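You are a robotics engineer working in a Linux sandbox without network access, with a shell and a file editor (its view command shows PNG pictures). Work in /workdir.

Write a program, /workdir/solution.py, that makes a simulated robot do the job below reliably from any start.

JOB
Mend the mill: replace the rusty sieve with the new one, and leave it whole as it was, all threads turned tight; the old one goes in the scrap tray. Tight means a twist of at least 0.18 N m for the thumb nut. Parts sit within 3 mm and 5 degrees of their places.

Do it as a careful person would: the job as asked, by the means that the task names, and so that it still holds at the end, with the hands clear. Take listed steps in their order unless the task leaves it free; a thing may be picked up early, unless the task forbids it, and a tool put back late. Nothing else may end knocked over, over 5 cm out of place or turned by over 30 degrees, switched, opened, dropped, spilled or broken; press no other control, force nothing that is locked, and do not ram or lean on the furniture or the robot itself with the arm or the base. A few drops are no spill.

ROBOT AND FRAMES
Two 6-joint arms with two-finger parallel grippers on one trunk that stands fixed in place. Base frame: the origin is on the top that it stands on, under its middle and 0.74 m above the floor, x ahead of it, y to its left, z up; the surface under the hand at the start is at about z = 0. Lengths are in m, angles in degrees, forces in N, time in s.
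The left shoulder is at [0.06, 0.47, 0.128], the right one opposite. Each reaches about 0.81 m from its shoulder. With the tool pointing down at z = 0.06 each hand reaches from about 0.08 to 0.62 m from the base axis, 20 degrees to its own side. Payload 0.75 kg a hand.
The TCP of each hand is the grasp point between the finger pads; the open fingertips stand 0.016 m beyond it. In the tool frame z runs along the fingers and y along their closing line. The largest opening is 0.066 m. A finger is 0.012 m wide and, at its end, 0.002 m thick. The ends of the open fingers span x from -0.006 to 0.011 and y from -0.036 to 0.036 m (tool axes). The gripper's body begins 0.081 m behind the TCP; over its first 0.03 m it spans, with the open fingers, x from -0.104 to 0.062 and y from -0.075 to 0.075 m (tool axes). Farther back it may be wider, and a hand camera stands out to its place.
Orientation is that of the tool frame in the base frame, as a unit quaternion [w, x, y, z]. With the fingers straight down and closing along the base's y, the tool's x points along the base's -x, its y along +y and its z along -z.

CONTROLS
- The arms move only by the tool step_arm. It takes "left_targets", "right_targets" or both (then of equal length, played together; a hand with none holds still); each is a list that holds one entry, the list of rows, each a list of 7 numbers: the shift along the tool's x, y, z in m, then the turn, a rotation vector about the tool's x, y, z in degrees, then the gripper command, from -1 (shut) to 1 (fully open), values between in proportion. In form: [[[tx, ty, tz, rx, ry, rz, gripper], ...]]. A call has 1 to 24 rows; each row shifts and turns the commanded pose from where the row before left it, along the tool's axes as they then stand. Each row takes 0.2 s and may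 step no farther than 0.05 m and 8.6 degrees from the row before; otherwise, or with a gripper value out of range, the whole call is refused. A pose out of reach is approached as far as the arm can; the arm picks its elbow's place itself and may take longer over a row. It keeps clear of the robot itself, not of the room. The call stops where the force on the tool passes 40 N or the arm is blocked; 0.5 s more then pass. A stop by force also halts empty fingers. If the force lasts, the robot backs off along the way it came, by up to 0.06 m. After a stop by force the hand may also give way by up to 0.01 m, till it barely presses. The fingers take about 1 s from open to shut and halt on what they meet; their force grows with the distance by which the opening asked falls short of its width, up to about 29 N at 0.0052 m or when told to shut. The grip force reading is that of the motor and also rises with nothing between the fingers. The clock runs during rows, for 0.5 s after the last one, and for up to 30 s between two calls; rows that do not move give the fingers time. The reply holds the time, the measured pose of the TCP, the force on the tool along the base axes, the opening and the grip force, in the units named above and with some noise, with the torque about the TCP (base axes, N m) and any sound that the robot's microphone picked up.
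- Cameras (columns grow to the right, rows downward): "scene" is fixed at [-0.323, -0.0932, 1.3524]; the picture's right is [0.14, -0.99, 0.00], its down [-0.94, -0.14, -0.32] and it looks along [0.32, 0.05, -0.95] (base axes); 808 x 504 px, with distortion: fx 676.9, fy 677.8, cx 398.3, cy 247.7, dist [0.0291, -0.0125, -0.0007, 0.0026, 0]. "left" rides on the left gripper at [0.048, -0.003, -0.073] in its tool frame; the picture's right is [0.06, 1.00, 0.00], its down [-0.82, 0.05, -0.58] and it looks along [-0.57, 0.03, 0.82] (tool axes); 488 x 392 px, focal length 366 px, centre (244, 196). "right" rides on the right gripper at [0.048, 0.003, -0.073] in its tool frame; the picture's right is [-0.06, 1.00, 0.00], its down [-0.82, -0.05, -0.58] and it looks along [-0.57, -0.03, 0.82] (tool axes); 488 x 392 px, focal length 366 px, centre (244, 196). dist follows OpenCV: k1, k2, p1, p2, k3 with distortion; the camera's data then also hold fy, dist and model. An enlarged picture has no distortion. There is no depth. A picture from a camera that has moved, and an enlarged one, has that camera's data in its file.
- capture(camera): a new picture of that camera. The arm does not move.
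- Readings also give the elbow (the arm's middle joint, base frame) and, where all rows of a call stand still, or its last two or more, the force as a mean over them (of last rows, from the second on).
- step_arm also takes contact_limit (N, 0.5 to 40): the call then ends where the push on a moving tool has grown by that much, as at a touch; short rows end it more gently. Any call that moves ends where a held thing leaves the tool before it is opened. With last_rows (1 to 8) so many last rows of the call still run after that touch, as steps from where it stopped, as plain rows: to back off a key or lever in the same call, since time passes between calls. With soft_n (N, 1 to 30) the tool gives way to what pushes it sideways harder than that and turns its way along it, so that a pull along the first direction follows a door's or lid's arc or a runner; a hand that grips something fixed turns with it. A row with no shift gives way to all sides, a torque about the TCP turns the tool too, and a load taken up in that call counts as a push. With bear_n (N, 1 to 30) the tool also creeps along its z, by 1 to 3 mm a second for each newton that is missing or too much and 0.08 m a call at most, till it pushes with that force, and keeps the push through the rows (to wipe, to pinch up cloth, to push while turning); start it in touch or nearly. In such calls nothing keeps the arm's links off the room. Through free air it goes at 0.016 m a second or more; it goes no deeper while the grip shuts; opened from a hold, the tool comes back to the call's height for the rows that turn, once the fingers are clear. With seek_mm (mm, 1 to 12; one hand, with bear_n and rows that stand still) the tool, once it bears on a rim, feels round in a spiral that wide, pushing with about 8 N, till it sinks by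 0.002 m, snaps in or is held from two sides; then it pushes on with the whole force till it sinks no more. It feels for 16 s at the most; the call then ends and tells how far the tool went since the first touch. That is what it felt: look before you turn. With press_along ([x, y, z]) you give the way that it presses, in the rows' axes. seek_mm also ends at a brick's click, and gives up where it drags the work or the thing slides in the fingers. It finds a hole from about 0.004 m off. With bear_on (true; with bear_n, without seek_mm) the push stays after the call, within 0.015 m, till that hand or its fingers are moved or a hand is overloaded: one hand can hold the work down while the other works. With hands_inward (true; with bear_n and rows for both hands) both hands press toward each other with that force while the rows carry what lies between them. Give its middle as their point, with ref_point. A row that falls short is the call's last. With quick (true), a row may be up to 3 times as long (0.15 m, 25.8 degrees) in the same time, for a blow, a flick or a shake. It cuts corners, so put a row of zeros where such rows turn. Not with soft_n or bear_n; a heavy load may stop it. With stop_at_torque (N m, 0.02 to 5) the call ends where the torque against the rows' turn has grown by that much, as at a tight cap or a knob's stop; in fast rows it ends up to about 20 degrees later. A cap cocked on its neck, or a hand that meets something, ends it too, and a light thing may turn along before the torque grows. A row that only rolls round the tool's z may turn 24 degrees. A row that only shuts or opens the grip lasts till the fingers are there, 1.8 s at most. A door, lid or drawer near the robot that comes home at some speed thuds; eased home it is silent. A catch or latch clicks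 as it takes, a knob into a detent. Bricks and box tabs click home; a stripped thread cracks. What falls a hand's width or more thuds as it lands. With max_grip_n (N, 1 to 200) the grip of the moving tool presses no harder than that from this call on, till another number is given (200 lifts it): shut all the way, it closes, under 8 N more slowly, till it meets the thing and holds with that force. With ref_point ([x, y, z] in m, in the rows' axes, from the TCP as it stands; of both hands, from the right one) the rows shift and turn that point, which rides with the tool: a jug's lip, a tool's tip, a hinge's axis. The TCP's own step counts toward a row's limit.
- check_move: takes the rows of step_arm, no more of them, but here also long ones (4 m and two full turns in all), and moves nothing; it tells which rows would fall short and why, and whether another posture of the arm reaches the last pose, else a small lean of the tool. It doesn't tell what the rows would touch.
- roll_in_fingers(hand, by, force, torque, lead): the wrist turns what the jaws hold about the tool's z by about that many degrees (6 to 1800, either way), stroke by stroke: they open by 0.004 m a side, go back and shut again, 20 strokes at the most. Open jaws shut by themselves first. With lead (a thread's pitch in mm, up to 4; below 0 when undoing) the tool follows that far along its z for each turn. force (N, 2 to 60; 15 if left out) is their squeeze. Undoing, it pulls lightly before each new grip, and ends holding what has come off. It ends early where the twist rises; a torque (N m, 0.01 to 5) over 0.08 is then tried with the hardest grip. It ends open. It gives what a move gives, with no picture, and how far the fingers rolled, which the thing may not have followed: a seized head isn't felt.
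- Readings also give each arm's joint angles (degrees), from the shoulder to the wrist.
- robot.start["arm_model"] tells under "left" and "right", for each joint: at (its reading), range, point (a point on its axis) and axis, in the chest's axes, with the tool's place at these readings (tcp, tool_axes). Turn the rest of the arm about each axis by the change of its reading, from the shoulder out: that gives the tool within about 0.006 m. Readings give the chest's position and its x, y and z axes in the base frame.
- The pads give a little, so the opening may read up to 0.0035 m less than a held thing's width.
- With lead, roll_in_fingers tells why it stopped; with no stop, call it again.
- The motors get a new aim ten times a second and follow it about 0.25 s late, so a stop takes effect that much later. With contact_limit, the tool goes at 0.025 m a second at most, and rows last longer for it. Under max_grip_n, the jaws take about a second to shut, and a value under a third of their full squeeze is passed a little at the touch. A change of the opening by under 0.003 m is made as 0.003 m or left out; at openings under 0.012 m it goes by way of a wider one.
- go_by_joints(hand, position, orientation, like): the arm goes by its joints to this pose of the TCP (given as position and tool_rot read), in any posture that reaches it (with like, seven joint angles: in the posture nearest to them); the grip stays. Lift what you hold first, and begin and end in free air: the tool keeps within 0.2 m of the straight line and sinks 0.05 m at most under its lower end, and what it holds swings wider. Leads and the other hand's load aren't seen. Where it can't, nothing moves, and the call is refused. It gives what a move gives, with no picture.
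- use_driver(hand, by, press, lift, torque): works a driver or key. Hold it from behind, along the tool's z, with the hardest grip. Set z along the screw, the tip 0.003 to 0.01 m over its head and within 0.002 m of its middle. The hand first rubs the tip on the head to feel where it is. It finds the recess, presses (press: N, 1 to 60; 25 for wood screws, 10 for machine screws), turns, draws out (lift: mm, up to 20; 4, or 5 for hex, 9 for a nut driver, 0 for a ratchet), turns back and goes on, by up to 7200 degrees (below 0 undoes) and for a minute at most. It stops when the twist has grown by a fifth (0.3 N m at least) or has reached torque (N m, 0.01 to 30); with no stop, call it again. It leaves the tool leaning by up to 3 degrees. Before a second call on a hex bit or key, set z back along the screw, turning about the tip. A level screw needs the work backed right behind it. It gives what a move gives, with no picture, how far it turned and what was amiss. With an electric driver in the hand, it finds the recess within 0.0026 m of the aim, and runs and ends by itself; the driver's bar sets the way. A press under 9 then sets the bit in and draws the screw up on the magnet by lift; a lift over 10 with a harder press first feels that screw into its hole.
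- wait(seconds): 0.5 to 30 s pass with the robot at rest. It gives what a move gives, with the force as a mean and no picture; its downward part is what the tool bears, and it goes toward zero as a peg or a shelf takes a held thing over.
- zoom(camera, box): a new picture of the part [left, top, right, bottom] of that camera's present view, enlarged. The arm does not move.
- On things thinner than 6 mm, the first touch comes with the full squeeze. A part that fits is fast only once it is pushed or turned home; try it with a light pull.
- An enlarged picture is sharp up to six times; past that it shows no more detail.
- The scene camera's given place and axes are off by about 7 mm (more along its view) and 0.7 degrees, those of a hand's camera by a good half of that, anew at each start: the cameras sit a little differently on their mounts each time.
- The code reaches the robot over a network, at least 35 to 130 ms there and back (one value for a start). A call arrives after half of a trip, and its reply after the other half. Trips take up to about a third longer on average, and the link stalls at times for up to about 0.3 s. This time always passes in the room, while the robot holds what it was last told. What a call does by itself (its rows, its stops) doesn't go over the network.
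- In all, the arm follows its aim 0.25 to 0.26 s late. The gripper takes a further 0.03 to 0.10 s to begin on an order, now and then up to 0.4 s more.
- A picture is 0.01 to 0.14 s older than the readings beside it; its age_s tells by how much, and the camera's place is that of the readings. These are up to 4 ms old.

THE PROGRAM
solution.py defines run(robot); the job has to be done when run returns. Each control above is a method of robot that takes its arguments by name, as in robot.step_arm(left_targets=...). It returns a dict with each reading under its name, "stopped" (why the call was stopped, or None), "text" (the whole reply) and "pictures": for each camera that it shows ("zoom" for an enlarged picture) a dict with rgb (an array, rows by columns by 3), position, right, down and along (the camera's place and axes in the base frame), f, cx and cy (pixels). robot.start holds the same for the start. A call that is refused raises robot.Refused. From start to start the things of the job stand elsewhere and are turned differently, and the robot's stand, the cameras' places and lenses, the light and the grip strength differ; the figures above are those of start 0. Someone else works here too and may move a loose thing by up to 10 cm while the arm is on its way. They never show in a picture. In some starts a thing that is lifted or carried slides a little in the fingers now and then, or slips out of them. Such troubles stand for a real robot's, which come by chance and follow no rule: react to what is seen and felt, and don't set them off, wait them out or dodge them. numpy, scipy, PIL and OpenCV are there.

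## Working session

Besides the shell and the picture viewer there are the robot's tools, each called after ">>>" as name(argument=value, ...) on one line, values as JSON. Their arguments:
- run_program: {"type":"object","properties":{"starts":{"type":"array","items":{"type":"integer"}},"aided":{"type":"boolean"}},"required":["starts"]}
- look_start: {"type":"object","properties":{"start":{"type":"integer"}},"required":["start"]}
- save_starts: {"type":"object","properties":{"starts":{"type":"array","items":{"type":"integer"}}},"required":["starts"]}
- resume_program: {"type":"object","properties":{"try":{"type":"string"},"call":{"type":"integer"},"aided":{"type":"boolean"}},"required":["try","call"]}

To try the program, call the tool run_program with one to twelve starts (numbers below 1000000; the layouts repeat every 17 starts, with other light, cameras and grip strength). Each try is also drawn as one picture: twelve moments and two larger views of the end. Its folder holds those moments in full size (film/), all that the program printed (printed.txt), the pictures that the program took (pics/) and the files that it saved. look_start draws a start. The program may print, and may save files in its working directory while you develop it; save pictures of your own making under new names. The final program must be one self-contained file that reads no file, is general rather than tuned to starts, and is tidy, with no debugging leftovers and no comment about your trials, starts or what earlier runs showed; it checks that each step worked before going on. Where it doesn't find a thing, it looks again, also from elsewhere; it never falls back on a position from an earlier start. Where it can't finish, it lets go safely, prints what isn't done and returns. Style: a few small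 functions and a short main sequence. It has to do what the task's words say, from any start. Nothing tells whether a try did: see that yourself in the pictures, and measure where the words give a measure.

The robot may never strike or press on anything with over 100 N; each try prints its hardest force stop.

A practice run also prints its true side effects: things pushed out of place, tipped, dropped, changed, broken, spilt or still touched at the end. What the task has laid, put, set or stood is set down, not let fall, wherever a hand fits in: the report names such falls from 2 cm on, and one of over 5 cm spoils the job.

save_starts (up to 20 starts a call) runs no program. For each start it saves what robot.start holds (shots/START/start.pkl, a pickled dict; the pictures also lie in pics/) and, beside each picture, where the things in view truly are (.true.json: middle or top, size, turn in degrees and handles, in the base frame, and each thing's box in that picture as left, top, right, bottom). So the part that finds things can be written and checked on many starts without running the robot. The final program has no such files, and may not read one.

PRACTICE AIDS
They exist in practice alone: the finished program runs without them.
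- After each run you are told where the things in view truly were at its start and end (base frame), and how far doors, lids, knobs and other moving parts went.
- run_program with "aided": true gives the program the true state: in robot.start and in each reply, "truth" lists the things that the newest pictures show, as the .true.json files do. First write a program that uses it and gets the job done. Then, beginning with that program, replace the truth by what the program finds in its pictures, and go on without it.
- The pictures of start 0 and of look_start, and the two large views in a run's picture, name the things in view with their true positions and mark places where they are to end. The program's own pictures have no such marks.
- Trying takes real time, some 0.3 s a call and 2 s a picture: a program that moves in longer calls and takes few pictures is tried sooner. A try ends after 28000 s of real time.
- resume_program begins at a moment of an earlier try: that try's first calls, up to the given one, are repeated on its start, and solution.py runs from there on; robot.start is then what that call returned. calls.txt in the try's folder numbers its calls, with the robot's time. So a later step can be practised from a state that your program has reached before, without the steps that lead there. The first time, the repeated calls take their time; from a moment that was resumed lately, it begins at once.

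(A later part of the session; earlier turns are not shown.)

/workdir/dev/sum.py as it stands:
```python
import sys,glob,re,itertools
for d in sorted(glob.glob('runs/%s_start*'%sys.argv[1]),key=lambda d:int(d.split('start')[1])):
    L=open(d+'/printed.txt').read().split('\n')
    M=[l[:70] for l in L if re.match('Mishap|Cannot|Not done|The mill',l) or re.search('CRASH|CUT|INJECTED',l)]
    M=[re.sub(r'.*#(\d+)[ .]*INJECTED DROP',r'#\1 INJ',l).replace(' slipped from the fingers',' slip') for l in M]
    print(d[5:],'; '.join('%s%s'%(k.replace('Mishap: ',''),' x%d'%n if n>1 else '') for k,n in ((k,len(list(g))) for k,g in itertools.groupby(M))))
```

>>> run_program(starts=[135,136,137,138,139,140,141,142,143,144,145,146], aided=true)

```text
start 135: the program ran to its end; ended at 1380 s after 1256 calls; force stops 1, the hardest at 44 N; side effects: none; picture: runs/052_start135/film.png
truly, at the start (base frame, m): food mill bowl middle [0.21, 0.06, 0.046], turned -77.0 degrees; new sieve middle [0.072, -0.261, 0.012], turned -103.0 degrees; paddle crank middle [0.219, -0.002, 0.088], turned -97.0 degrees; brass collar middle [0.222, 0.012, 0.076], turned -77.0 degrees; thumb nut middle [0.222, 0.012, 0.091], turned -77.0 degrees; rusty sieve middle [0.222, 0.012, 0.048], turned -77.0 degrees; scrap top [0.283, -0.248, 0.004], turned -77.0 degrees; scrap tray middle [0.283, -0.248, 0.011], turned -77.0 degrees; food mill leaflet middle [0.49, 0.147, 0.133], turned -93.0 degrees
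truly, at the end (base frame, m): food mill bowl middle [0.216, 0.058, 0.046], turned -80.0 degrees; new sieve middle [0.225, 0.01, 0.048], turned -120.0 degrees; paddle crank middle [0.23, 0.242, 0.048], turned -62.0 degrees; brass collar middle [0.293, -0.016, 0.006], turned 30.0 degrees; thumb nut middle [0.32, 0.466, 0.01], turned -60.0 degrees; rusty sieve middle [0.283, -0.245, 0.016], turned -111.0 degrees; scrap tray middle [0.283, -0.248, 0.011], turned -77.0 degrees; canning jar middle [0.511, 0.58, 0.059], turned -102.0 degrees; canning jar middle [0.54, 0.47, 0.059], turned -76.0 degrees

start 136: the program ran to its end; ended at 955 s after 852 calls; force stops 0; side effects: none; picture: runs/052_start136/film.png
truly, at the start (base frame, m): food mill bowl middle [0.192, 0.122, 0.046], turned -80.0 degrees; new sieve middle [0.018, -0.193, 0.012], turned -113.0 degrees; paddle crank middle [0.198, 0.06, 0.088], turned -100.0 degrees; thumb nut middle [0.202, 0.073, 0.091], turned -80.0 degrees; rusty sieve middle [0.202, 0.073, 0.048], turned -80.0 degrees; scrap top [0.203, -0.269, 0.004], turned -87.0 degrees; food mill leaflet middle [0.493, 0.033, 0.133], turned -88.0 degrees; scrap tray middle [0.203, -0.269, 0.011], turned -87.0 degrees; canning jar middle [0.54, 0.47, 0.059], turned -76.0 degrees
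truly, at the end (base frame, m): food mill bowl middle [0.193, 0.117, 0.046], turned -81.0 degrees; new sieve middle [0.202, 0.069, 0.048], turned -92.0 degrees; paddle crank middle [0.197, 0.056, 0.088], turned -102.0 degrees; brass collar middle [0.202, 0.069, 0.076], turned -93.0 degrees; thumb nut middle [0.202, 0.069, 0.091], turned 47.0 degrees; rusty sieve middle [0.208, -0.273, 0.016], turned -101.0 degrees; scrap top [0.203, -0.269, 0.004], turned -87.0 degrees; canning jar middle [0.51, 0.58, 0.059], turned -101.0 degrees; canning jar middle [0.54, 0.47, 0.059], turned -76.0 degrees; scrap tray middle [0.203, -0.269, 0.011], turned -87.0 degrees

start 137: the program ran to its end; ended at 1241 s after 1130 calls; force stops 0; side effects: none; picture: runs/052_start137/film.png
truly, at the start (base frame, m): food mill bowl middle [0.2, -0.124, 0.046], turned 99.0 degrees; new sieve middle [0.277, 0.17, 0.012], turned 75.0 degrees; paddle crank middle [0.197, -0.062, 0.088], turned 79.0 degrees; thumb nut middle [0.192, -0.076, 0.091], turned 99.0 degrees; rusty sieve middle [0.192, -0.076, 0.048], turned 99.0 degrees; scrap top [0.043, 0.176, 0.004], turned 86.0 degrees; scrap tray middle [0.043, 0.176, 0.011], turned 86.0 degrees
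truly, at the end (base frame, m): food mill bowl middle [0.2, -0.113, 0.046], turned 98.0 degrees; new sieve middle [0.193, -0.065, 0.048], turned 53.0 degrees; paddle crank middle [0.197, -0.05, 0.088], turned 79.0 degrees; brass collar middle [0.193, -0.064, 0.076], turned -87.0 degrees; thumb nut middle [0.193, -0.064, 0.091], turned -4.0 degrees; rusty sieve middle [0.044, 0.174, 0.016], turned 119.0 degrees; scrap top [0.043, 0.176, 0.004], turned 85.0 degrees; scrap tray middle [0.043, 0.176, 0.011], turned 85.0 degrees

start 138: the program ran to its end; ended at 1004 s after 873 calls; force stops 0; side effects: none; picture: runs/052_start138/film.png
truly, at the start (base frame, m): food mill bowl middle [0.207, 0.104, 0.046], turned -104.0 degrees; new sieve middle [0.045, -0.201, 0.012], turned -122.0 degrees; paddle crank middle [0.186, 0.046, 0.088], turned -124.0 degrees; thumb nut middle [0.195, 0.056, 0.091], turned -104.0 degrees; rusty sieve middle [0.195, 0.056, 0.048], turned -104.0 degrees; scrap top [0.243, -0.245, 0.004], turned -73.0 degrees; food mill leaflet middle [0.464, 0.045, 0.133], turned -93.0 degrees; scrap tray middle [0.243, -0.245, 0.011], turned -73.0 degrees; canning jar middle [0.54, 0.47, 0.059], turned -76.0 degrees
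truly, at the end (base frame, m): food mill bowl middle [0.217, 0.095, 0.046], turned -109.0 degrees; new sieve middle [0.202, 0.049, 0.048], turned -118.0 degrees; paddle crank middle [0.19, 0.039, 0.088], turned -131.0 degrees; brass collar middle [0.201, 0.048, 0.076], turned -56.0 degrees; thumb nut middle [0.201, 0.049, 0.091], turned -11.0 degrees; rusty sieve middle [0.244, -0.245, 0.016], turned -130.0 degrees; scrap top [0.243, -0.245, 0.004], turned -73.0 degrees; canning jar middle [0.54, 0.47, 0.059], turned -76.0 degrees; scrap tray middle [0.243, -0.245, 0.011], turned -73.0 degrees

start 139: the program ran to its end; ended at 660 s after 468 calls; force stops 0; side effects: none; picture: runs/052_start139/film.png
truly, at the start (base frame, m): food mill bowl middle [0.192, 0.084, 0.046], turned -93.0 degrees; new sieve middle [0.009, -0.202, 0.012], turned -96.0 degrees; paddle crank middle [0.184, 0.023, 0.088], turned -113.0 degrees; thumb nut middle [0.191, 0.035, 0.091], turned -93.0 degrees; rusty sieve middle [0.191, 0.035, 0.048], turned -93.0 degrees; scrap top [0.209, -0.186, 0.004], turned -79.0 degrees; food mill leaflet middle [0.469, 0.018, 0.133], turned -100.0 degrees; scrap tray middle [0.209, -0.186, 0.011], turned -79.0 degrees
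truly, at the end (base frame, m): food mill bowl middle [0.192, 0.084, 0.046], turned -93.0 degrees; new sieve middle [0.009, -0.202, 0.012], turned -96.0 degrees; paddle crank middle [0.184, 0.023, 0.088], turned -113.0 degrees; thumb nut middle [0.191, 0.035, 0.091], turned -93.0 degrees; rusty sieve middle [0.191, 0.035, 0.048], turned -93.0 degrees; scrap top [0.209, -0.186, 0.004], turned -79.0 degrees; scrap tray middle [0.209, -0.186, 0.011], turned -79.0 degrees; canning jar middle [0.51, 0.58, 0.059], turned -101.0 degrees; canning jar middle [0.54, 0.47, 0.059], turned -76.0 degrees

start 140: the program ran to its end; ended at 1687 s after 1496 calls; force stops 0; side effects: none; picture: runs/052_start140/film.png
truly, at the start (base frame, m): food mill bowl middle [0.21, 0.118, 0.046], turned -88.0 degrees; new sieve middle [0.021, -0.238, 0.012], turned -76.0 degrees; paddle crank middle [0.207, 0.056, 0.088], turned -108.0 degrees; brass collar middle [0.213, 0.069, 0.076], turned -88.0 degrees; thumb nut middle [0.213, 0.069, 0.091], turned -88.0 degrees; rusty sieve middle [0.213, 0.069, 0.048], turned -88.0 degrees; scrap top [0.234, -0.237, 0.004], turned -54.0 degrees; scrap tray middle [0.234, -0.237, 0.011], turned -54.0 degrees; food mill leaflet middle [0.494, -0.037, 0.133], turned -91.0 degrees; canning jar middle [0.54, 0.47, 0.059], turned -76.0 degrees
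truly, at the end (base frame, m): food mill bowl middle [0.213, 0.113, 0.046], turned -87.0 degrees; new sieve middle [0.217, 0.065, 0.048], turned -83.0 degrees; paddle crank middle [0.211, 0.051, 0.088], turned -107.0 degrees; brass collar middle [0.216, 0.064, 0.076], turned -75.0 degrees; thumb nut middle [0.217, 0.064, 0.091], turned -146.0 degrees; rusty sieve middle [0.236, -0.235, 0.016], turned -103.0 degrees; scrap top [0.234, -0.236, 0.004], turned -54.0 degrees; canning jar middle [0.51, 0.58, 0.059], turned -101.0 degrees; canning jar middle [0.54, 0.47, 0.059], turned -76.0 degrees; scrap tray middle [0.234, -0.236, 0.011], turned -54.0 degrees

start 141: the program ran to its end; ended at 1344 s after 1171 calls; force stops 0; side effects: none; picture: runs/052_start141/film.png
truly, at the start (base frame, m): food mill bowl middle [0.19, 0.113, 0.046], turned -100.0 degrees; new sieve middle [0.034, -0.176, 0.012], turned -125.0 degrees; paddle crank middle [0.174, 0.053, 0.088], turned -120.0 degrees; thumb nut middle [0.182, 0.064, 0.091], turned -100.0 degrees; rusty sieve middle [0.182, 0.064, 0.048], turned -100.0 degrees; scrap top [0.241, -0.196, 0.004], turned -63.0 degrees; food mill leaflet middle [0.473, -0.012, 0.133], turned -89.0 degrees; scrap tray middle [0.241, -0.196, 0.011], turned -63.0 degrees; canning jar middle [0.54, 0.47, 0.059], turned -76.0 degrees
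truly, at the end (base frame, m): food mill bowl middle [0.192, 0.109, 0.046], turned -100.0 degrees; new sieve middle [0.185, 0.06, 0.048], turned -105.0 degrees; paddle crank middle [0.176, 0.049, 0.088], turned -119.0 degrees; brass collar middle [0.184, 0.061, 0.076], turned -97.0 degrees; thumb nut middle [0.184, 0.06, 0.091], turned -75.0 degrees; rusty sieve middle [0.244, -0.196, 0.016], turned -116.0 degrees; scrap top [0.241, -0.196, 0.004], turned -63.0 degrees; canning jar middle [0.51, 0.58, 0.059], turned -101.0 degrees; canning jar middle [0.54, 0.47, 0.059], turned -76.0 degrees; scrap tray middle [0.241, -0.196, 0.011], turned -63.0 degrees

start 142: the program ran to its end; ended at 1145 s after 1015 calls; force stops 0; side effects: none; picture: runs/052_start142/film.png
truly, at the start (base frame, m): food mill bowl middle [0.201, 0.096, 0.046], turned -111.0 degrees; new sieve middle [0.026, -0.171, 0.012], turned -88.0 degrees; paddle crank middle [0.174, 0.04, 0.088], turned -131.0 degrees; thumb nut middle [0.185, 0.049, 0.091], turned -111.0 degrees; rusty sieve middle [0.185, 0.049, 0.048], turned -111.0 degrees; scrap top [0.213, -0.194, 0.004], turned -97.0 degrees; scrap tray middle [0.213, -0.194, 0.011], turned -97.0 degrees; food mill leaflet middle [0.478, 0.065, 0.133], turned -85.0 degrees
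truly, at the end (base frame, m): food mill bowl middle [0.2, 0.087, 0.046], turned -113.0 degrees; new sieve middle [0.182, 0.041, 0.048], turned -59.0 degrees; paddle crank middle [0.171, 0.032, 0.088], turned -133.0 degrees; brass collar middle [0.181, 0.041, 0.076], turned -99.0 degrees; thumb nut middle [0.182, 0.042, 0.091], turned 80.0 degrees; rusty sieve middle [0.214, -0.195, 0.016], turned -127.0 degrees; scrap top [0.213, -0.194, 0.004], turned -97.0 degrees; canning jar middle [0.54, 0.47, 0.059], turned -76.0 degrees; scrap tray middle [0.213, -0.194, 0.011], turned -97.0 degrees

start 143: the program ran to its end; ended at 1783 s after 1449 calls; force stops 0; side effects: none; picture: runs/052_start143/film.png
truly, at the start (base frame, m): food mill bowl middle [0.19, 0.076, 0.046], turned -101.0 degrees; new sieve middle [0.02, -0.232, 0.012], turned -75.0 degrees; paddle crank middle [0.174, 0.016, 0.088], turned -121.0 degrees; brass collar middle [0.182, 0.027, 0.076], turned -101.0 degrees; thumb nut middle [0.182, 0.027, 0.091], turned -101.0 degrees; rusty sieve middle [0.182, 0.027, 0.048], turned -101.0 degrees; scrap top [0.207, -0.268, 0.004], turned -94.0 degrees; food mill leaflet middle [0.471, 0.03, 0.133], turned -83.0 degrees; scrap tray middle [0.207, -0.268, 0.011], turned -94.0 degrees
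truly, at the end (base frame, m): food mill bowl middle [0.194, 0.083, 0.046], turned -96.0 degrees; new sieve middle [0.191, 0.034, 0.048], turned -78.0 degrees; paddle crank middle [0.183, 0.022, 0.088], turned -116.0 degrees; brass collar middle [0.19, 0.034, 0.076], turned -113.0 degrees; thumb nut middle [0.19, 0.034, 0.091], turned 78.0 degrees; rusty sieve middle [0.208, -0.268, 0.016], turned -120.0 degrees; scrap top [0.207, -0.268, 0.004], turned -94.0 degrees; scrap tray middle [0.207, -0.268, 0.011], turned -94.0 degrees; canning jar middle [0.54, 0.47, 0.059], turned -76.0 degrees

start 144: the program ran to its end; ended at 2297 s after 1989 calls; force stops 0; side effects: none; picture: runs/052_start144/film.png
truly, at the start (base frame, m): food mill bowl middle [0.189, 0.027, 0.046], turned -94.0 degrees; new sieve middle [0.028, -0.201, 0.012], turned -95.0 degrees; paddle crank middle [0.179, -0.034, 0.088], turned -114.0 degrees; thumb nut middle [0.186, -0.022, 0.091], turned -94.0 degrees; rusty sieve middle [0.186, -0.022, 0.048], turned -94.0 degrees; scrap top [0.217, -0.237, 0.004], turned -81.0 degrees; canning jar middle [0.54, 0.47, 0.059], turned -76.0 degrees; canning jar middle [0.51, 0.58, 0.059], turned -101.0 degrees; scrap tray middle [0.217, -0.237, 0.011], turned -81.0 degrees; food mill leaflet middle [0.494, -0.067, 0.133], turned -95.0 degrees
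truly, at the end (base frame, m): food mill bowl middle [0.19, 0.026, 0.046], turned -90.0 degrees; new sieve middle [0.028, -0.201, 0.012], turned -95.0 degrees; paddle crank middle [0.221, -0.383, 0.048], turned -5.0 degrees; thumb nut middle [0.448, -0.387, 0.01], turned -109.0 degrees; rusty sieve middle [0.386, -0.324, 0.012], turned -178.0 degrees; scrap top [0.217, -0.237, 0.004], turned -81.0 degrees; scrap tray middle [0.217, -0.237, 0.011], turned -81.0 degrees; food mill leaflet middle [0.507, -0.06, 0.133], turned -92.0 degrees; canning jar middle [0.51, 0.58, 0.059], turned -101.0 degrees; canning jar middle [0.54, 0.47, 0.059], turned -76.0 degrees

start 145: the program ran to its end; ended at 1169 s after 1005 calls; force stops 0; side effects: none; picture: runs/052_start145/film.png
truly, at the start (base frame, m): food mill bowl middle [0.18, 0.14, 0.046], turned -83.0 degrees; new sieve middle [0.012, -0.18, 0.012], turned -96.0 degrees; paddle crank middle [0.182, 0.078, 0.088], turned -103.0 degrees; brass collar middle [0.187, 0.091, 0.076], turned -83.0 degrees; thumb nut middle [0.187, 0.091, 0.091], turned -83.0 degrees; rusty sieve middle [0.187, 0.091, 0.048], turned -83.0 degrees; scrap top [0.219, -0.243, 0.004], turned -113.0 degrees; food mill leaflet middle [0.468, 0.115, 0.133], turned -93.0 degrees; scrap tray middle [0.219, -0.243, 0.011], turned -113.0 degrees; canning jar middle [0.54, 0.47, 0.059], turned -76.0 degrees
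truly, at the end (base frame, m): food mill bowl middle [0.184, 0.138, 0.046], turned -79.0 degrees; new sieve middle [0.194, 0.09, 0.048], turned -58.0 degrees; paddle crank middle [0.189, 0.076, 0.088], turned -101.0 degrees; brass collar middle [0.195, 0.09, 0.076], turned -91.0 degrees; thumb nut middle [0.194, 0.09, 0.091], turned -37.0 degrees; rusty sieve middle [0.218, -0.241, 0.016], turned -103.0 degrees; scrap top [0.219, -0.243, 0.004], turned -113.0 degrees; canning jar middle [0.51, 0.58, 0.059], turned -101.0 degrees; canning jar middle [0.54, 0.47, 0.059], turned -76.0 degrees; scrap tray middle [0.219, -0.243, 0.011], turned -113.0 degrees; food mill leaflet middle [0.468, 0.115, 0.133], turned -93.0 degrees

start 146: the program ran to its end; ended at 977 s after 829 calls; force stops 0; side effects: none; picture: runs/052_start146/film.png
truly, at the start (base frame, m): food mill bowl middle [0.163, 0.092, 0.046], turned -92.0 degrees; new sieve middle [0.005, -0.152, 0.012], turned -91.0 degrees; paddle crank middle [0.156, 0.03, 0.088], turned -112.0 degrees; thumb nut middle [0.163, 0.042, 0.091], turned -92.0 degrees; rusty sieve middle [0.163, 0.042, 0.048], turned -92.0 degrees; scrap top [0.21, -0.209, 0.004], turned -83.0 degrees; food mill leaflet middle [0.448, -0.066, 0.133], turned -97.0 degrees; scrap tray middle [0.21, -0.209, 0.011], turned -83.0 degrees
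truly, at the end (base frame, m): food mill bowl middle [0.164, 0.09, 0.046], turned -92.0 degrees; new sieve middle [0.163, 0.042, 0.048], turned -34.0 degrees; paddle crank middle [0.156, 0.028, 0.088], turned -112.0 degrees; brass collar middle [0.163, 0.041, 0.076], turned -104.0 degrees; thumb nut middle [0.163, 0.041, 0.091], turned 36.0 degrees; rusty sieve middle [0.211, -0.211, 0.016], turned -111.0 degrees; scrap top [0.21, -0.209, 0.004], turned -83.0 degrees; canning jar middle [0.51, 0.58, 0.059], turned -101.0 degrees; canning jar middle [0.54, 0.47, 0.059], turned -76.0 degrees; scrap tray middle [0.21, -0.209, 0.011], turned -83.0 degrees
```

```bash
cd /workdir; python3 dev/sum.py 052; cat runs/052_start139/printed.txt | head -80; wc -l src/*.py
```

```text
052_start135 #381 INJ crank 0.109; the crank slip. x2; #696 INJ brass collar 0.110; the brass collar slip.; the left arm met something.; the brass collar was not found. x4; 1380.1 #1256 CUT SHORT
052_start136 #379 INJ crank 0.228; the crank slip.; The mill is mended.
052_start137 #564 INJ brass collar 0.157; the brass collar slip. x2; #940 INJ thumb nut 0.324; The mill is mended.
052_start138 #344 INJ brass collar 0.218; the brass collar slip.; #622 INJ brass collar 0.244; the brass collar slip.; #723 INJ thumb nut 0.364; The mill is mended.
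052_start139 the mill was not found. x8;  660.0 #468 CUT SHORT
052_start140 #331 INJ brass collar 0.328; the brass collar slip.; #381 INJ crank 0.078; the crank slip. x2; #709 INJ brass collar 0.198; the brass collar slip.; #795 INJ thumb nut 0.053; the thumb nut slip.; The mill is mended.
052_start141 #426 INJ rusty sieve 0.093; the rusty sieve slip.; #709 INJ crank 0.183; the crank slip.; #893 INJ thumb nut 0.252; the thumb nut slip.; The mill is mended.
052_start142 #416 INJ crank 0.326; the crank slip.; the fingers missed the crank.; #865 INJ thumb nut 0.183; The mill is mended.
052_start143 #366 INJ brass collar 0.275; the brass collar slip.; #517 INJ new sieve 0.057; the new sieve slip.; the fingers missed the new sieve.; #831 INJ brass collar 0.103; the brass collar slip. x2; The mill is mended.
052_start144 #348 INJ rusty sieve 0.195; the rusty sieve slip.; the rusty sieve cannot be stood up.; the rusty sieve slip.; the rusty sieve cannot be stood up. x3; the rusty sieve slip. x2; 2297.3 #1989 CUT SHORT
052_start145 the thumb nut has shifted in the fingers.; the thumb nut is not where it was.; The mill is mended.
052_start146 #302 INJ thumb nut 0.306; the thumb nut slip.; The mill is mended.
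   0.0 #0 ATTEMPT 0 1
   0.0 #0 > get_ready 
   8.1 #4 . < find_camera left = True [-0.3  0.3  0.4]
   8.1 #5 . < find_camera right = True [-3.  -1.3 -4.2]
   8.1 #6 . < find_in scrap tray 0 = Fit([ 211.3 -176.9    0. ] tilt 0.0 q 1.00 seen 1.00) pic 2 true [ 209 -186    0] yaw -79.0 tilt 0
   8.1 #7 . < find_in mill 0 = Fit([191.5  44.    2.7] tilt 0.3 q 1.00 seen 1.00) pic 3 true [192  84   0] yaw -93.0 tilt 0
   8.1 #7 . > survey right
   8.1 #7 . . > locate right mill
  12.6 #9 . . . < find_in mill 0 = None pic 4 true [192  84   0] yaw -93.0 tilt 0
  16.2 #11 . . . < find_in mill 0 = Fit([192.1  43.9   2.1] tilt 0.5 q 1.00 seen 1.00) pic 5 true [192  84   0] yaw -93.0 tilt 0
  19.9 #13 . . . < find_in mill 0 = None pic 6 true [192  84   0] yaw -93.0 tilt 0
  23.5 #15 . . . < find_in mill 0 = Fit([191.5  43.9   2.6] tilt 0.3 q 1.00 seen 1.00) pic 7 true [192  84   0] yaw -93.0 tilt 0
  27.2 #17 . . . < find_in mill 0 = None pic 8 true [192  84   0] yaw -93.0 tilt 0
  30.8 #19 . . . < find_in mill 0 = Fit([192.1  43.9   2. ] tilt 0.5 q 1.00 seen 1.00) pic 9 true [192  84   0] yaw -93.0 tilt 0
  34.5 #21 . . . < find_in mill 0 = None pic 10 true [192  84   0] yaw -93.0 tilt 0
  38.1 #23 . . . < find_in mill 0 = Fit([192.1  43.9   2.3] tilt 0.5 q 1.00 seen 1.00) pic 11 true [192  84   0] yaw -93.0 tilt 0
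  41.8 #25 . . . < find_in mill 0 = None pic 12 true [192  84   0] yaw -93.0 tilt 0
  44.2 #27 . . . < find_in mill 0 = None pic 13 true [192  84   0] yaw -93.0 tilt 0
  45.6 #29 . . . < find_in mill 0 = None pic 14 true [192  84   0] yaw -93.0 tilt 0
  47.0 #31 . . . < find_in mill 0 = None pic 15 true [192  84   0] yaw -93.0 tilt 0
  48.5 #33 . . . < find_in mill 0 = None pic 16 true [192  84   0] yaw -93.0 tilt 0
  49.9 #35 . . . < find_in mill 0 = None pic 17 true [192  84   0] yaw -93.0 tilt 0
  51.3 #37 . . . < find_in mill 0 = None pic 18 true [192  84   0] yaw -93.0 tilt 0
  52.7 #39 . . . < find_in mill 0 = None pic 19 true [192  84   0] yaw -93.0 tilt 0
  58.5 #42 . . . < find_in mill 0 = None pic 20 true [192  84   0] yaw -93.0 tilt 0
  59.9 #44 . . . < find_in mill 0 = Fit([188.5  34.1  -2.4] tilt 0.8 q 0.90 seen 1.00) pic 21 true [192  84   0] yaw -93.0 tilt 0
  66.2 #47 . . . < find_in mill 0 = None pic 22 true [192  84   0] yaw -93.0 tilt 0
  71.9 #50 . . . < find_in mill 0 = Fit([182.4  41.   -4.7] tilt 0.9 q 0.87 seen 0.51) pic 23 true [192  84   0] yaw -93.0 tilt 0
  77.9 #53 . . . < find_in mill 0 = None pic 24 true [192  84   0] yaw -93.0 tilt 0
  83.1 #56 . . . < find_in mill 0 = None pic 25 true [192  84   0] yaw -93.0 tilt 0
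  84.5 #58 . . . < find_in mill 0 = None pic 26 true [192  84   0] yaw -93.0 tilt 0
  86.0 #60 . . . < find_in mill 0 = None pic 27 true [192  84   0] yaw -93.0 tilt 0
  87.4 #62 . . . < find_in mill 0 = None pic 28 true [192  84   0] yaw -93.0 tilt 0
  87.4 #62 . . . FAILED the mill was not found
Mishap: the mill was not found.
  87.4 #62 ATTEMPT 0 2
  87.4 #62 > back_off 
  90.2 #63 > get_ready 
  90.2 #64 . < find_camera left = True [-0.3  0.3  0.4]
  90.2 #65 . < find_camera right = True [-3.  -1.3 -4.2]
  90.2 #65 . > survey right
  90.2 #65 . . > locate right mill
  94.2 #67 . . . < find_in mill 0 = None pic 31 true [192  84   0] yaw -93.0 tilt 0
  97.8 #69 . . . < find_in mill 0 = Fit([192.1  43.9   2.1] tilt 0.5 q 1.00 seen 1.00) pic 32 true [192  84   0] yaw -93.0 tilt 0
 101.5 #71 . . . < find_in mill 0 = None pic 33 true [192  84   0] yaw -93.0 tilt 0
 105.1 #73 . . . < find_in mill 0 = Fit([191.5  44.    2.6] tilt 0.3 q 1.00 seen 1.00) pic 34 true [192  84   0] yaw -93.0 tilt 0
 108.8 #75 . . . < find_in mill 0 = None pic 35 true [192  84   0] yaw -93.0 tilt 0
 112.5 #77 . . . < find_in mill 0 = Fit([192.1  43.9   2. ] tilt 0.5 q 1.00 seen 1.00) pic 36 true [192  84   0] yaw -93.0 tilt 0
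 116.3 #79 . . . < find_in mill 0 = None pic 37 true [192  84   0] yaw -93.0 tilt 0
 119.9 #81 . . . < find_in mill 0 = Fit([192.1  43.9   2.3] tilt 0.5 q 1.00 seen 1.00) pic 38 true [192  84   0] yaw -93.0 tilt 0
 123.6 #83 . . . < find_in mill 0 = None pic 39 true [192  84   0] yaw -93.0 tilt 0
 126.0 #85 . . . < find_in mill 0 = None pic 40 true [192  84   0] yaw -93.0 tilt 0
 127.5 #87 . . . < find_in mill 0 = None pic 41 true [192  84   0] yaw -93.0 tilt 0
 128.9 #89 . . . < find_in mill 0 = None pic 42 true [192  84   0] yaw -93.0 tilt 0
 130.3 #91 . . . < find_in mill 0 = None pic 43 true [192  84   0] yaw -93.0 tilt 0
 131.7 #93 . . . < find_in mill 0 = None pic 44 true [192  84   0] yaw -93.0 tilt 0
 133.1 #95 . . . < find_in mill 0 = None pic 45 true [192  84   0] yaw -93.0 tilt 0
 134.5 #97 . . . < find_in mill 0 = None pic 46 true [192  84   0] yaw -93.0 tilt 0
 140.3 #100 . . . < find_in mill 0 = None pic 47 true [192  84   0] yaw -93.0 tilt 0
 141.8 #102 . . . < find_in mill 0 = Fit([188.8  34.3  -2.6] tilt 0.9 q 0.91 seen 1.00) pic 48 true [192  84   0] yaw -93.0 tilt 0
 148.3 #105 . . . < find_in mill 0 = None pic 49 true [192  84   0] yaw -93.0 tilt 0
 154.2 #108 . . . < find_in mill 0 = Fit([182.6  41.5  -4.2] tilt 0.9 q 0.87 seen 0.51) pic 50 true [192  84   0] yaw -93.0 tilt 0
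 160.0 #111 . . . < find_in mill 0 = None pic 51 true [192  84   0] yaw -93.0 tilt 0
 165.2 #114 . . . < find_in mill 0 = None pic 52 true [192  84   0] yaw -93.0 tilt 0
 166.6 #116 . . . < find_in mill 0 = None pic 53 true [192  84   0] yaw -93.0 tilt 0
 168.1 #118 . . . < find_in mill 0 = None pic 54 true [192  84   0] yaw -93.0 tilt 0
 169.5 #120 . . . < find_in mill 0 = None pic 55 true [192  84   0] yaw -93.0 tilt 0
 169.5 #120 . . . FAILED the mill was not found
Mishap: the mill was not found.
 169.5 #120 ATTEMPT 0 2
 169.5 #120 > back_off 
 172.3 #121 > get_ready 
 172.3 #122 . < find_camera left = True [-0.4  0.3  0.4]
 172.3 #123 . < find_camera right = True [-3.  -1.2 -4.2]
 172.3 #123 . > survey right
 172.3 #123 . . > locate right mill
 176.2 #125 . . . < find_in mill 0 = None pic 58 true [192  84   0] yaw -93.0 tilt 0
 179.8 #127 . . . < find_in mill 0 = Fit([192.   43.9   2.2] tilt 0.5 q 1.00 seen 1.00) pic 59 true [192  84   0] yaw -93.0 tilt 0
 183.5 #129 . . . < find_in mill 0 = None pic 60 true [192  84   0] yaw -93.0 tilt 0
 187.1 #131 . . . < find_in mill 0 = Fit([191.6  44.    2.6] tilt 0.4 q 1.00 seen 1.00) pic 61 true [192  84   0] yaw -93.0 tilt 0
   72 src/a_head.py
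  254 src/b_vision.py
  140 src/c_things.py
  280 src/d_arm.py
  681 src/e_steps.py
 1427 total
```

```bash
cd /workdir; cat src/a_head.py src/b_vision.py
```

```text
"""Mend the food mill: take it apart, swap the sieve and put it together again.

Places are base-frame points in metres and angles are in degrees. The place of
a thing is the middle of its foot. A heading is the way in which a hand's
camera looks, seen from above.
"""
from dataclasses import dataclass
from itertools import product
from typing import Callable

import cv2
import numpy as np
from scipy.spatial.transform import Rotation

UP = np.array([0.0, 0.0, 1.0])
FLAT = np.array([1.0, 1.0, 0.0])
WORKSPACE = np.array([[-0.2, -0.65], [0.6, 0.65]])
ROBOT_FEET = [([0, 0, 0], 0.06), ([0.06, 0.47, 0], 0.1), ([0.06, -0.47, 0], 0.1)]


class Failed(Exception):
    """A step did not work."""


# ---------------------------------------------------------------- geometry

def turn(vector):
    return Rotation.from_rotvec(vector, degrees=True).as_matrix()


def turn_of(matrix):
    return Rotation.from_matrix(matrix).as_rotvec(degrees=True)


def unit(vector):
    return vector / np.linalg.norm(vector, axis=-1, keepdims=True)


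def span(vector):
    """Length as seen from above."""
    return np.hypot(vector[..., 0], vector[..., 1])


def bearing(vector):
    return np.degrees(np.arctan2(vector[1], vector[0]))


def toward(heading):
    return turn(heading * UP)[:, 0]


def wrap(angle):
    return (angle + 180) % 360 - 180


def tilt(axes):
    return np.degrees(np.arccos(np.clip(axes[2, 2], -1, 1)))


def square(middle, half):
    return middle[:2] + np.array([[-half], [half]])


def off_robot(points, margin):
    return np.all([span(points - place) > radius + margin for place, radius in ROBOT_FEET], axis=0)


def attitude(heading, lean=0.0):
    """Tool axes with the fingers down, their tips leaning toward the heading."""
    return turn(heading * UP) @ turn([0, 180 - lean, 0])


# ---------------------------------------------------------------- pictures

TABLE_HUE = np.float32([0.4, 0.09])


class View:
    """A picture as grey, yellowness and redness, less its colour cast, with its camera's pose."""

    def __init__(self, picture):
        self.f = picture["f"]
        self.centre = np.array([picture["cx"], picture["cy"]]) - 0.5
        self.eye = np.array(picture["position"])
        self.axes = np.array([picture[k] for k in ("right", "down", "along")]).T
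        rgb = cv2.GaussianBlur(picture["rgb"].astype(np.float32), (0, 0), 0.75) + 12
        red, green, blue = cv2.split(np.log(rgb))
        self.tones = cv2.merge([rgb.mean(axis=2), green - blue, red - green])
        cast = self.tones[..., 1:] - TABLE_HUE
        table = (abs(cast) < [0.16, 0.13]).all(axis=2) & (self.tones[..., 0] > 110)
        if table.mean() > 0.15:
            self.tones[..., 1:] -= np.median(cast[table], axis=0)
        self.clear = np.ones_like(red)
        self.surveyed = False

    def project(self, points):
        seen = (points - self.eye) @ self.axes
        return self.centre + self.f * seen[..., :2] / np.maximum(seen[..., 2:], 1e-3)

    def hide(self, pixels):
        cv2.fillConvexPoly(self.clear, cv2.convexHull(np.int32(pixels)), 0)
        cv2.polylines(self.clear, [cv2.convexHull(np.int32(pixels))], True, 0, 7)

    def sample(self, pixels, blur=0.0):
        """The tones at these pixels, and whether each is in clear view."""
        tones = cv2.GaussianBlur(self.tones, (0, 0), blur) if blur > 0.5 else self.tones
        maps = pixels.astype(np.float32), None, cv2.INTER_LINEAR
        return cv2.remap(tones, *maps), cv2.remap(self.clear, *maps) > 0.99

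    def share(self, colour, middle, radius):
        """How much of what shows of a level circle has this colour."""
        tones, clear = self.sample(self.project(middle + circle(radius, 0)[None, :, :3]))
        return np.sum(colour(*cv2.split(tones)) & clear) / max(clear.sum(), 1)

    def plan(self, corners, level, cell):
        """The picture laid on a level grid: its points, tones and what is in view."""
        x, y = np.meshgrid(*(np.arange(*ends, cell) for ends in corners.T[:2]))
        points = np.dstack([x, y, np.full_like(x, level)])
        blur = 0.3 * cell * self.f / max(self.eye[2] - level, 0.05)
        return points, *self.sample(self.project(points), blur)


# An outline has a row for each point: its place, its tangent and the kind of
# change that the picture shows across it.
ANY, LIGHTER, DARKER, YELLOWER = range(4)


def circle(radius, level, kind=ANY, count=96, lobes=0.0):
    angle = np.linspace(0, 2 * np.pi, count, endpoint=False)
    radius = radius + lobes * np.cos(12 * angle)
    points = np.c_[radius * np.cos(angle), radius * np.sin(angle), np.full(count, level)]
    tangents = unit(np.roll(points, -1, axis=0) - np.roll(points, 1, axis=0))
    return np.c_[points, tangents, np.full(count, kind)]


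def line(start, end, kind, count=20):
    points = start + np.linspace(0.12, 0.88, count)[:, None] * (end - start)
    return np.c_[points, np.tile(unit(end - start), (count, 1)), np.full(count, kind)]


def find_edges(view, pixels, normals, kinds, reach):
    """Along each normal: how far off the best edge is, its weight, and if it is in view."""
    steps = np.arange(-reach - 1.5, reach + 1.6, 0.5)
    tones, clear = view.sample(pixels[:, None] + steps[:, None] * normals[:, None])
    clear, steps = clear[:, 4:] & clear[:, :-4], steps[2:-2]
    grey, yellow, red = np.moveaxis(tones[:, 4:] - tones[:, :-4], 2, 0)
    grey = grey / (cv2.blur(tones[..., 0], (13, 1))[:, 2:-2] + 1)
    changes = [np.sqrt(grey ** 2 + yellow ** 2 + red ** 2), grey, -grey, yellow - np.maximum(red, 0)]
    rows = np.arange(len(pixels))
    change = np.stack(changes)[kinds.astype(int), rows] * clear
    middle = change[:, 1:-1]
    peaks = (middle >= change[:, :-2]) & (middle > change[:, 2:]) & clear[:, 2:] & clear[:, :-2]
    score = np.sqrt(np.maximum(middle, 0)) * peaks * np.exp(-0.5 * (steps[1:-1] / reach) ** 2)
    best = score.argmax(axis=1) + 1
    before, peak, after = (change[rows, best + k] for k in (-1, 0, 1))
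    between = np.clip((after - before) / np.maximum(2 * peak - before - after, 1e-6), -1, 1)
    weights = np.clip((peak - 0.04) / 0.08, 0, 1) * (score.max(axis=1) > 0)
    return steps[best] + 0.25 * between, weights, clear[:, len(steps) // 2]


@dataclass
class Fit:
    place: np.ndarray
    axes: np.ndarray
    quality: float  # share of the outline in view that lies on an edge
    seen: float  # share of the outline in view


def best_of(fits):
    return max(filter(None, fits), key=lambda fit: fit.quality)


def fit_outline(view, outline, place, axes, slack, reaches):
    """Shift and turn an outline, by about the slack, onto the picture's edges."""
    def pose(change):
        change = change * slack
        return place + change[:3], turn(change[3:]) @ axes

    def pixels(change, along=0.0):
        origin, frame = pose(change)
        return view.project(origin + (outline[:, :3] + along * outline[:, 3:6]) @ frame.T)

    change = np.zeros(6)
    for reach in reaches:
        now = pixels(change)
        normals = unit(pixels(change, 1e-4) - now)[:, ::-1] * [-1, 1]
        off, weights, seen = find_edges(view, now, normals, outline[:, 6], reach)
        slopes = np.array([((pixels(change + 1e-3 * e) - now) * normals).sum(axis=1) * 1e3
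                           for e in np.eye(6)])
        step = np.zeros(6)
        for scale in np.geomspace(reach, max(reach / 8, 0.4), 6):
            trust = 0.3 * weights / (1 + ((off - step @ slopes) / scale) ** 2) ** 2 / scale ** 2
            step = np.linalg.solve(slopes * trust @ slopes.T + np.eye(6),
                                   slopes * trust @ off - change)
        change += step
    hits = (abs(off - step @ slopes) < 0.8) & (weights > 0.2)
    return Fit(*pose(change), hits.sum() / max(seen.sum(), 20), seen.mean())


def ring_mean(values, clear, inner, outer, waves=0):
    """For each cell of a plan, the mean of the values on a ring round it."""
    y, x = np.mgrid[-outer:outer + 1, -outer:outer + 1]
    ring = np.clip(np.minimum(np.hypot(x, y) - inner, outer - np.hypot(x, y)) + 1, 0, 1)
    ring /= ring.sum()
    angle = waves * np.arctan2(y, x)

    def total(image, kernel):
        return cv2.filter2D(np.float32(image * clear), -1, kernel, borderType=cv2.BORDER_CONSTANT)

    found = total(np.real(values), ring * np.cos(angle))
    if waves:
        found += total(np.imag(values), ring * np.sin(angle))
    return found / np.maximum(total(1.0, ring), 0.45)


def likely_places(view, thing, level, corners):
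    """Where discs of the thing's size and colour stand on this level, the likeliest first."""
    cells = 10
    points, tones, clear = view.plan(corners, level + thing.face, thing.radius / cells)
    grey, yellow, red = cv2.split(tones)
    clear = cv2.erode(np.float32(clear), np.ones((3, 3)))
    tones = np.dstack([np.log(grey + 1), yellow, red])
    slope = (cv2.Sobel(tones, -1, 1, 0, ksize=5) + 1j * cv2.Sobel(tones, -1, 0, 1, ksize=5)) / 128
    grain = (slope ** 2).sum(axis=2) / ((abs(slope) ** 2).sum(axis=2) + 0.03 ** 2)
    edged = ring_mean(grain, clear, cells, cells, waves=2)
    coloured = ring_mean(thing.colour(grey, yellow, red), clear, 0, cells - 1)
    apart = ring_mean(is_ground(grey, yellow, red), clear, cells + 1, cells + 4)
    score = edged * np.minimum(coloured / 0.6, 1) * np.minimum(apart / thing.apart, 1)
    score *= off_robot(points, thing.radius - 0.03)
    for _ in range(3):
        best = np.unravel_index(score.argmax(), score.shape)
        if score[best] > 0.25:
            yield points[best] - thing.face * UP
        score *= span(points - points[best]) > thing.radius


def fit_thing(view, thing, place, axes=np.eye(3), rise=0.001, lean=0.5):
    """The best fit of the thing near this pose; rise and lean say how far off those may be."""
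    pixel = np.linalg.norm(place + thing.face * UP - view.eye) / view.f
    reach = np.clip((0.002 + 0.06 * thing.radius) / pixel, 3, 30)
    slack = np.array([0.004, 0.004, rise, lean, lean, 5.0 * (len(thing.yaws) > 1)])
    reaches = np.round(np.geomspace(reach, 2, 5))
    nudges = [0 * UP] + [0.003 * toward(way) for way in range(0, 360, 90)]
    return best_of(fit_outline(view, thing.outline, place + nudge, axes @ turn(yaw * UP), slack, reaches)
                   for nudge in nudges for yaw in thing.yaws)


def patches(view, colour, level, corners, least):
    """The points, a millimetre apart, of each patch of this colour and the least area on a level."""
    points, tones, clear = view.plan(corners, level, 0.001)
    labels = cv2.connectedComponents(cv2.medianBlur(np.uint8(colour(*cv2.split(tones)) & clear), 7))[1]
    sizes = np.bincount(labels.ravel())
    return [points[labels == k] for k in np.argsort(-sizes) if k and sizes[k] > least * 1e6]


def find_square(view, thing, level, corners):
    for patch in patches(view, thing.colour, level + thing.face, corners, 0.003):
        middle, sides, yaw = cv2.minAreaRect(np.float32(patch[:, :2]))
        if np.allclose(sides, 2 * thing.radius, atol=0.018):
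            return Fit(np.r_[middle, level], turn(yaw * UP), 1.0, 1.0)
    return None


def find_in(view, thing, level, corners=WORKSPACE):
    """The thing, wherever it stands on this level in the picture, or None."""
    if thing.outline is None:
        return find_square(view, thing, level, corners)
    rise, lean = (0.002, 0.5) if view.surveyed else (0.01, 3.0)
    best = None
    for place in likely_places(view, thing, level, corners):
        fit, rim = Fit(place, np.eye(3), 1.0, 1.0), circle(thing.radius, thing.face, YELLOWER)
        size = np.ptp(view.project(place + rim[:, :3])[:, 0])
        if thing.radius > 0.05:
            fit = fit_outline(view, rim, place, fit.axes, np.array([0.01, 0.01, rise, lean, lean, 0]),
                              np.round(np.geomspace(np.clip(size / 10, 4, 40), 3, 5)))
        fit = fit_thing(view, thing, fit.place, fit.axes, rise, lean)
        if fit.quality > thing.quality:
            return fit
        if size < 45 and fit.quality > (best.quality if best else 0.8 * thing.quality):
            best = fit
    return best


def red_bearing(view, middle, radius, least):
    """The bearing of a red patch of the least area about that far from the middle, or None."""
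    for patch in patches(view, is_red, middle[2], square(middle, radius + 0.08), least):
        way = patch.mean(axis=0) - middle
        if abs(span(way) - radius) < 0.3 * radius:
            return bearing(way)
    return None


def silhouettes(view, body, level, corners):
    """The patches of about the body's colour and size."""
    found = patches(view, body.colour, level, corners, 0.3 * body.area)
    return [patch for patch in found if len(patch) < 5e6 * body.area]


def touching_planes(view, patch):
    """Planes through the camera that touch a patch: the normal, its part to the right, and the offset."""
    ways = circle(1, 0, count=24)[:, :3]
    normals = unit(np.cross(patch[(patch @ ways.T).argmax(axis=0)] - view.eye, np.cross(UP, ways)))
    return np.c_[normals, normals @ view.axes[:, 0], normals @ view.eye]


def fit_body(planes, body):
    """How many of the planes the body can touch at once, with its middle and its axis then."""
    order = np.arange(1500)
    height = 1 - (order + 0.5) / len(order) * (2 if body.one_way_up else 1)
    axes = unit(np.c_[np.cos(2.4 * order), np.sin(2.4 * order), height / np.sqrt(1 - height ** 2)])
    radii, levels = np.transpose(body.profile)
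    along = (axes @ planes[:, :3].T)[..., None]
    offsets = planes[:, 4] - (radii * np.sqrt(1 - along ** 2) + levels * along).max(axis=2)
    terms, trust = np.c_[planes[:, :4], np.ones(len(planes))], np.ones_like(offsets)
    for scale in np.geomspace(0.02, 0.0018, 7):
        weighted = terms.T * trust[:, None]
        # The unknowns are the middle, the camera's error sideways and a swelling of all the patches.
        answers = np.linalg.solve(weighted @ terms + np.diag([1e-6, 1e-6, 1e-6, 2, 20]),
                                  weighted @ offsets[..., None])[..., 0]
        trust = 1 / (1 + ((offsets - answers @ terms.T) / scale) ** 2) ** 2
    foot_levels = answers[:, 2] - body.level * (axes[:, 2] - span(axes) / 2)
    scores = trust.sum(axis=1) * (abs(answers[:, 3:]) < [0.005, 0.0015]).all(axis=1) * (foot_levels > -0.004)
    best = scores.argmax()
    return scores[best], answers[best, :3], axes[best]
```

```bash
cd /workdir; cat src/c_things.py
```

```text
# ---------------------------------------------------------------- things

def is_table(grey, yellow, red):
    return (yellow > 0.22) & (yellow < 0.62) & (red > -0.06) & (red < 0.2) & (grey > 70)


def is_steel(grey, yellow, red):
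    return (yellow < 0.25) & (abs(red) < 0.13) & (grey > 80)


def is_brass(grey, yellow, red):
    return (yellow + red > 0.72) & (red < 0.5 * yellow)


def is_rust(grey, yellow, red):
    return (red > 0.18) & (red < 0.65) & (red > 0.6 * yellow)


def is_black(grey, yellow, red):
    return (grey < 100) & (yellow < 0.2) & (abs(red) < 0.12)


def is_blue(grey, yellow, red):
    return (red < -0.09) & (yellow < 0.05)


def is_red(grey, yellow, red):
    return red > 0.45 + 0.7 * np.maximum(yellow, 0)


def is_ground(grey, yellow, red):
    return is_table(grey, yellow, red) | is_blue(grey, yellow, red)


def morph(image, operation, size):
    disc = cv2.getStructuringElement(cv2.MORPH_ELLIPSE, (size, size))
    return cv2.morphologyEx(np.float32(image), operation, disc)


def perforated(colour):
    """A test for sheet of this colour with small holes in it, on a plan with millimetre cells."""
    def test(grey, yellow, red):
        dips = morph(np.log(grey + 1) + red, cv2.MORPH_BLACKHAT, 9)
        dips = dips > np.maximum(0.17, 0.4 * morph(dips, cv2.MORPH_DILATE, 5))
        _, labels, boxes, _ = cv2.connectedComponentsWithStats(np.uint8(dips))
        holes = ((boxes[:, 2:4].max(axis=1) < 9) & (boxes[:, 4] > 2))[labels]
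        holes &= cv2.blur(np.float32(colour(grey, yellow, red)), (9, 9)) > 0.4
        return morph(holes, cv2.MORPH_CLOSE, 19) > 0

    return test


def is_knurled(grey, yellow, red):
    """A test for a lump that is dark on the ground, or black and ribbed, on a plan with millimetre cells."""
    ground = morph(grey * is_table(grey, yellow, red), cv2.MORPH_CLOSE, 45)
    ribbed = morph(np.log(grey + 1) + red, cv2.MORPH_GRADIENT, 3) > 0.1
    black = (grey < 42) | (ribbed & (grey < 120) & (yellow < 0.15) & (red < 0.12))
    black = morph(morph(cv2.medianBlur(np.uint8(black), 5), cv2.MORPH_CLOSE, 11), cv2.MORPH_OPEN, 13)
    return (black > 0) | (morph((grey < 0.62 * ground) & (red < 0.2), cv2.MORPH_OPEN, 5) > 0)


def is_polished(grey, yellow, red):
    """A test for brass with its highlights and reflections, on a plan with millimetre cells."""
    brass = is_brass(grey, yellow, red) | ((yellow > 0.55) & (yellow + red > 1.05))
    return morph(morph(brass, cv2.MORPH_OPEN, 3), cv2.MORPH_CLOSE, 13) > 0


def is_bowl(grey, yellow, red):
    return ((yellow < 0.27) & (red > -0.07) & (grey > 60)) | is_rust(grey, yellow, red)


@dataclass(frozen=True, eq=False)
class Thing:
    """A round thing. It is found by its face, a level disc, and gripped below its top."""
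    name: str
    colour: Callable
    radius: float
    face: float
    outline: np.ndarray = None
    width: float = 0.0
    top: float = 0.0
    depth: float = 0.0
    seat: float = 0.0  # height of its foot in the mill
    hollow: float = 0.0  # how far the post goes in before it meets the bore
    apart: float = 0.5  # share of the ground that shows round its face
    yaws: tuple = (0,)
    quality: float = 0.5
    girth: float = 0.057  # radius of its widest round part


def hub(radius, level):
    return np.vstack([circle(radius, level, count=64), circle(0.0055, level, count=24)])


def sieve(name, colour):
    outline = np.vstack([circle(0.0563, 0.004, count=240), hub(0.0105, 0.0245)])
    return Thing(name, colour, 0.0563, 0.004, outline, width=0.021, top=0.024, depth=0.014,
                 seat=0.036, quality=0.55)


POST_TOP = 0.091
HANDLE_LEVEL, HANDLE_END = 0.075, 0.21
MILL = Thing("mill", is_bowl, 0.0962, 0.084,
             np.vstack([circle(0.0962, 0.084, count=120), circle(0.0904, 0.0842, count=120),
                        circle(0.0588, 0.0361, DARKER)]), quality=0.45)
TRAY = Thing("scrap tray", is_blue, 0.081, 0.02)
NUT = Thing("thumb nut", is_black, 0.016, 0.019, circle(0.01605, 0.019, count=144, lobes=0.00057),
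            width=0.0315, top=0.019, depth=0.014, seat=0.082, yaws=(0, 10, 20), quality=0.6, girth=0.017)
BOSS = Thing("underside of the nut", is_black, 0.01, 0.016, circle(0.01, 0.016), quality=0.7)
COLLAR = Thing("brass collar", is_brass, 0.012, 0.012, hub(0.01195, 0.012),
               width=0.024, top=0.012, depth=0.008, seat=0.070, girth=0.013)
CRANK = Thing("crank", is_steel, 0.016, 0.032, hub(0.016, 0.032), width=0.032, top=0.032, depth=0.009,
              seat=0.038, hollow=0.022, apart=0.15, quality=0.62, girth=0.03)
OLD_SIEVE = sieve("rusty sieve", is_rust)
NEW_SIEVE = sieve("new sieve", is_steel)
SIEVES = OLD_SIEVE, NEW_SIEVE


@dataclass
class Body:
    """The round piece of a part by which it is found and gripped when it has fallen."""
    colour: Callable
    area: float  # as seen from most sides
    level: float  # height of its gripped middle over the part's foot
    profile: list  # radii, each with its height over that middle
    depth: float = 0.005  # how far past the middle the fingertips go
    swing: float = 40  # how far the hand may lean to stand the part up
    one_way_up: bool = False


KNOB = [(0.0058, -0.0227), (0.0092, -0.0154), (0.0109, 0.0042), (0.0075, 0.013)]
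BODIES = {
    CRANK: Body(is_red, 0.0005, 0.084, KNOB, depth=0.008, swing=10, one_way_up=True),
    NUT: Body(is_knurled, 0.0008, 0.012, [(0.01, -0.012), (0.016, -0.006), (0.016, 0.007)], one_way_up=True),
    COLLAR: Body(is_polished, 0.00045, 0.006, [(0.012, -0.006), (0.012, 0.006)], depth=0.0035),
    OLD_SIEVE: Body(perforated(is_rust), 0.006, 0.017, [(0.0461, -0.013)]),
    NEW_SIEVE: Body(perforated(is_steel), 0.006, 0.017, [(0.0461, -0.013)]),
}
```

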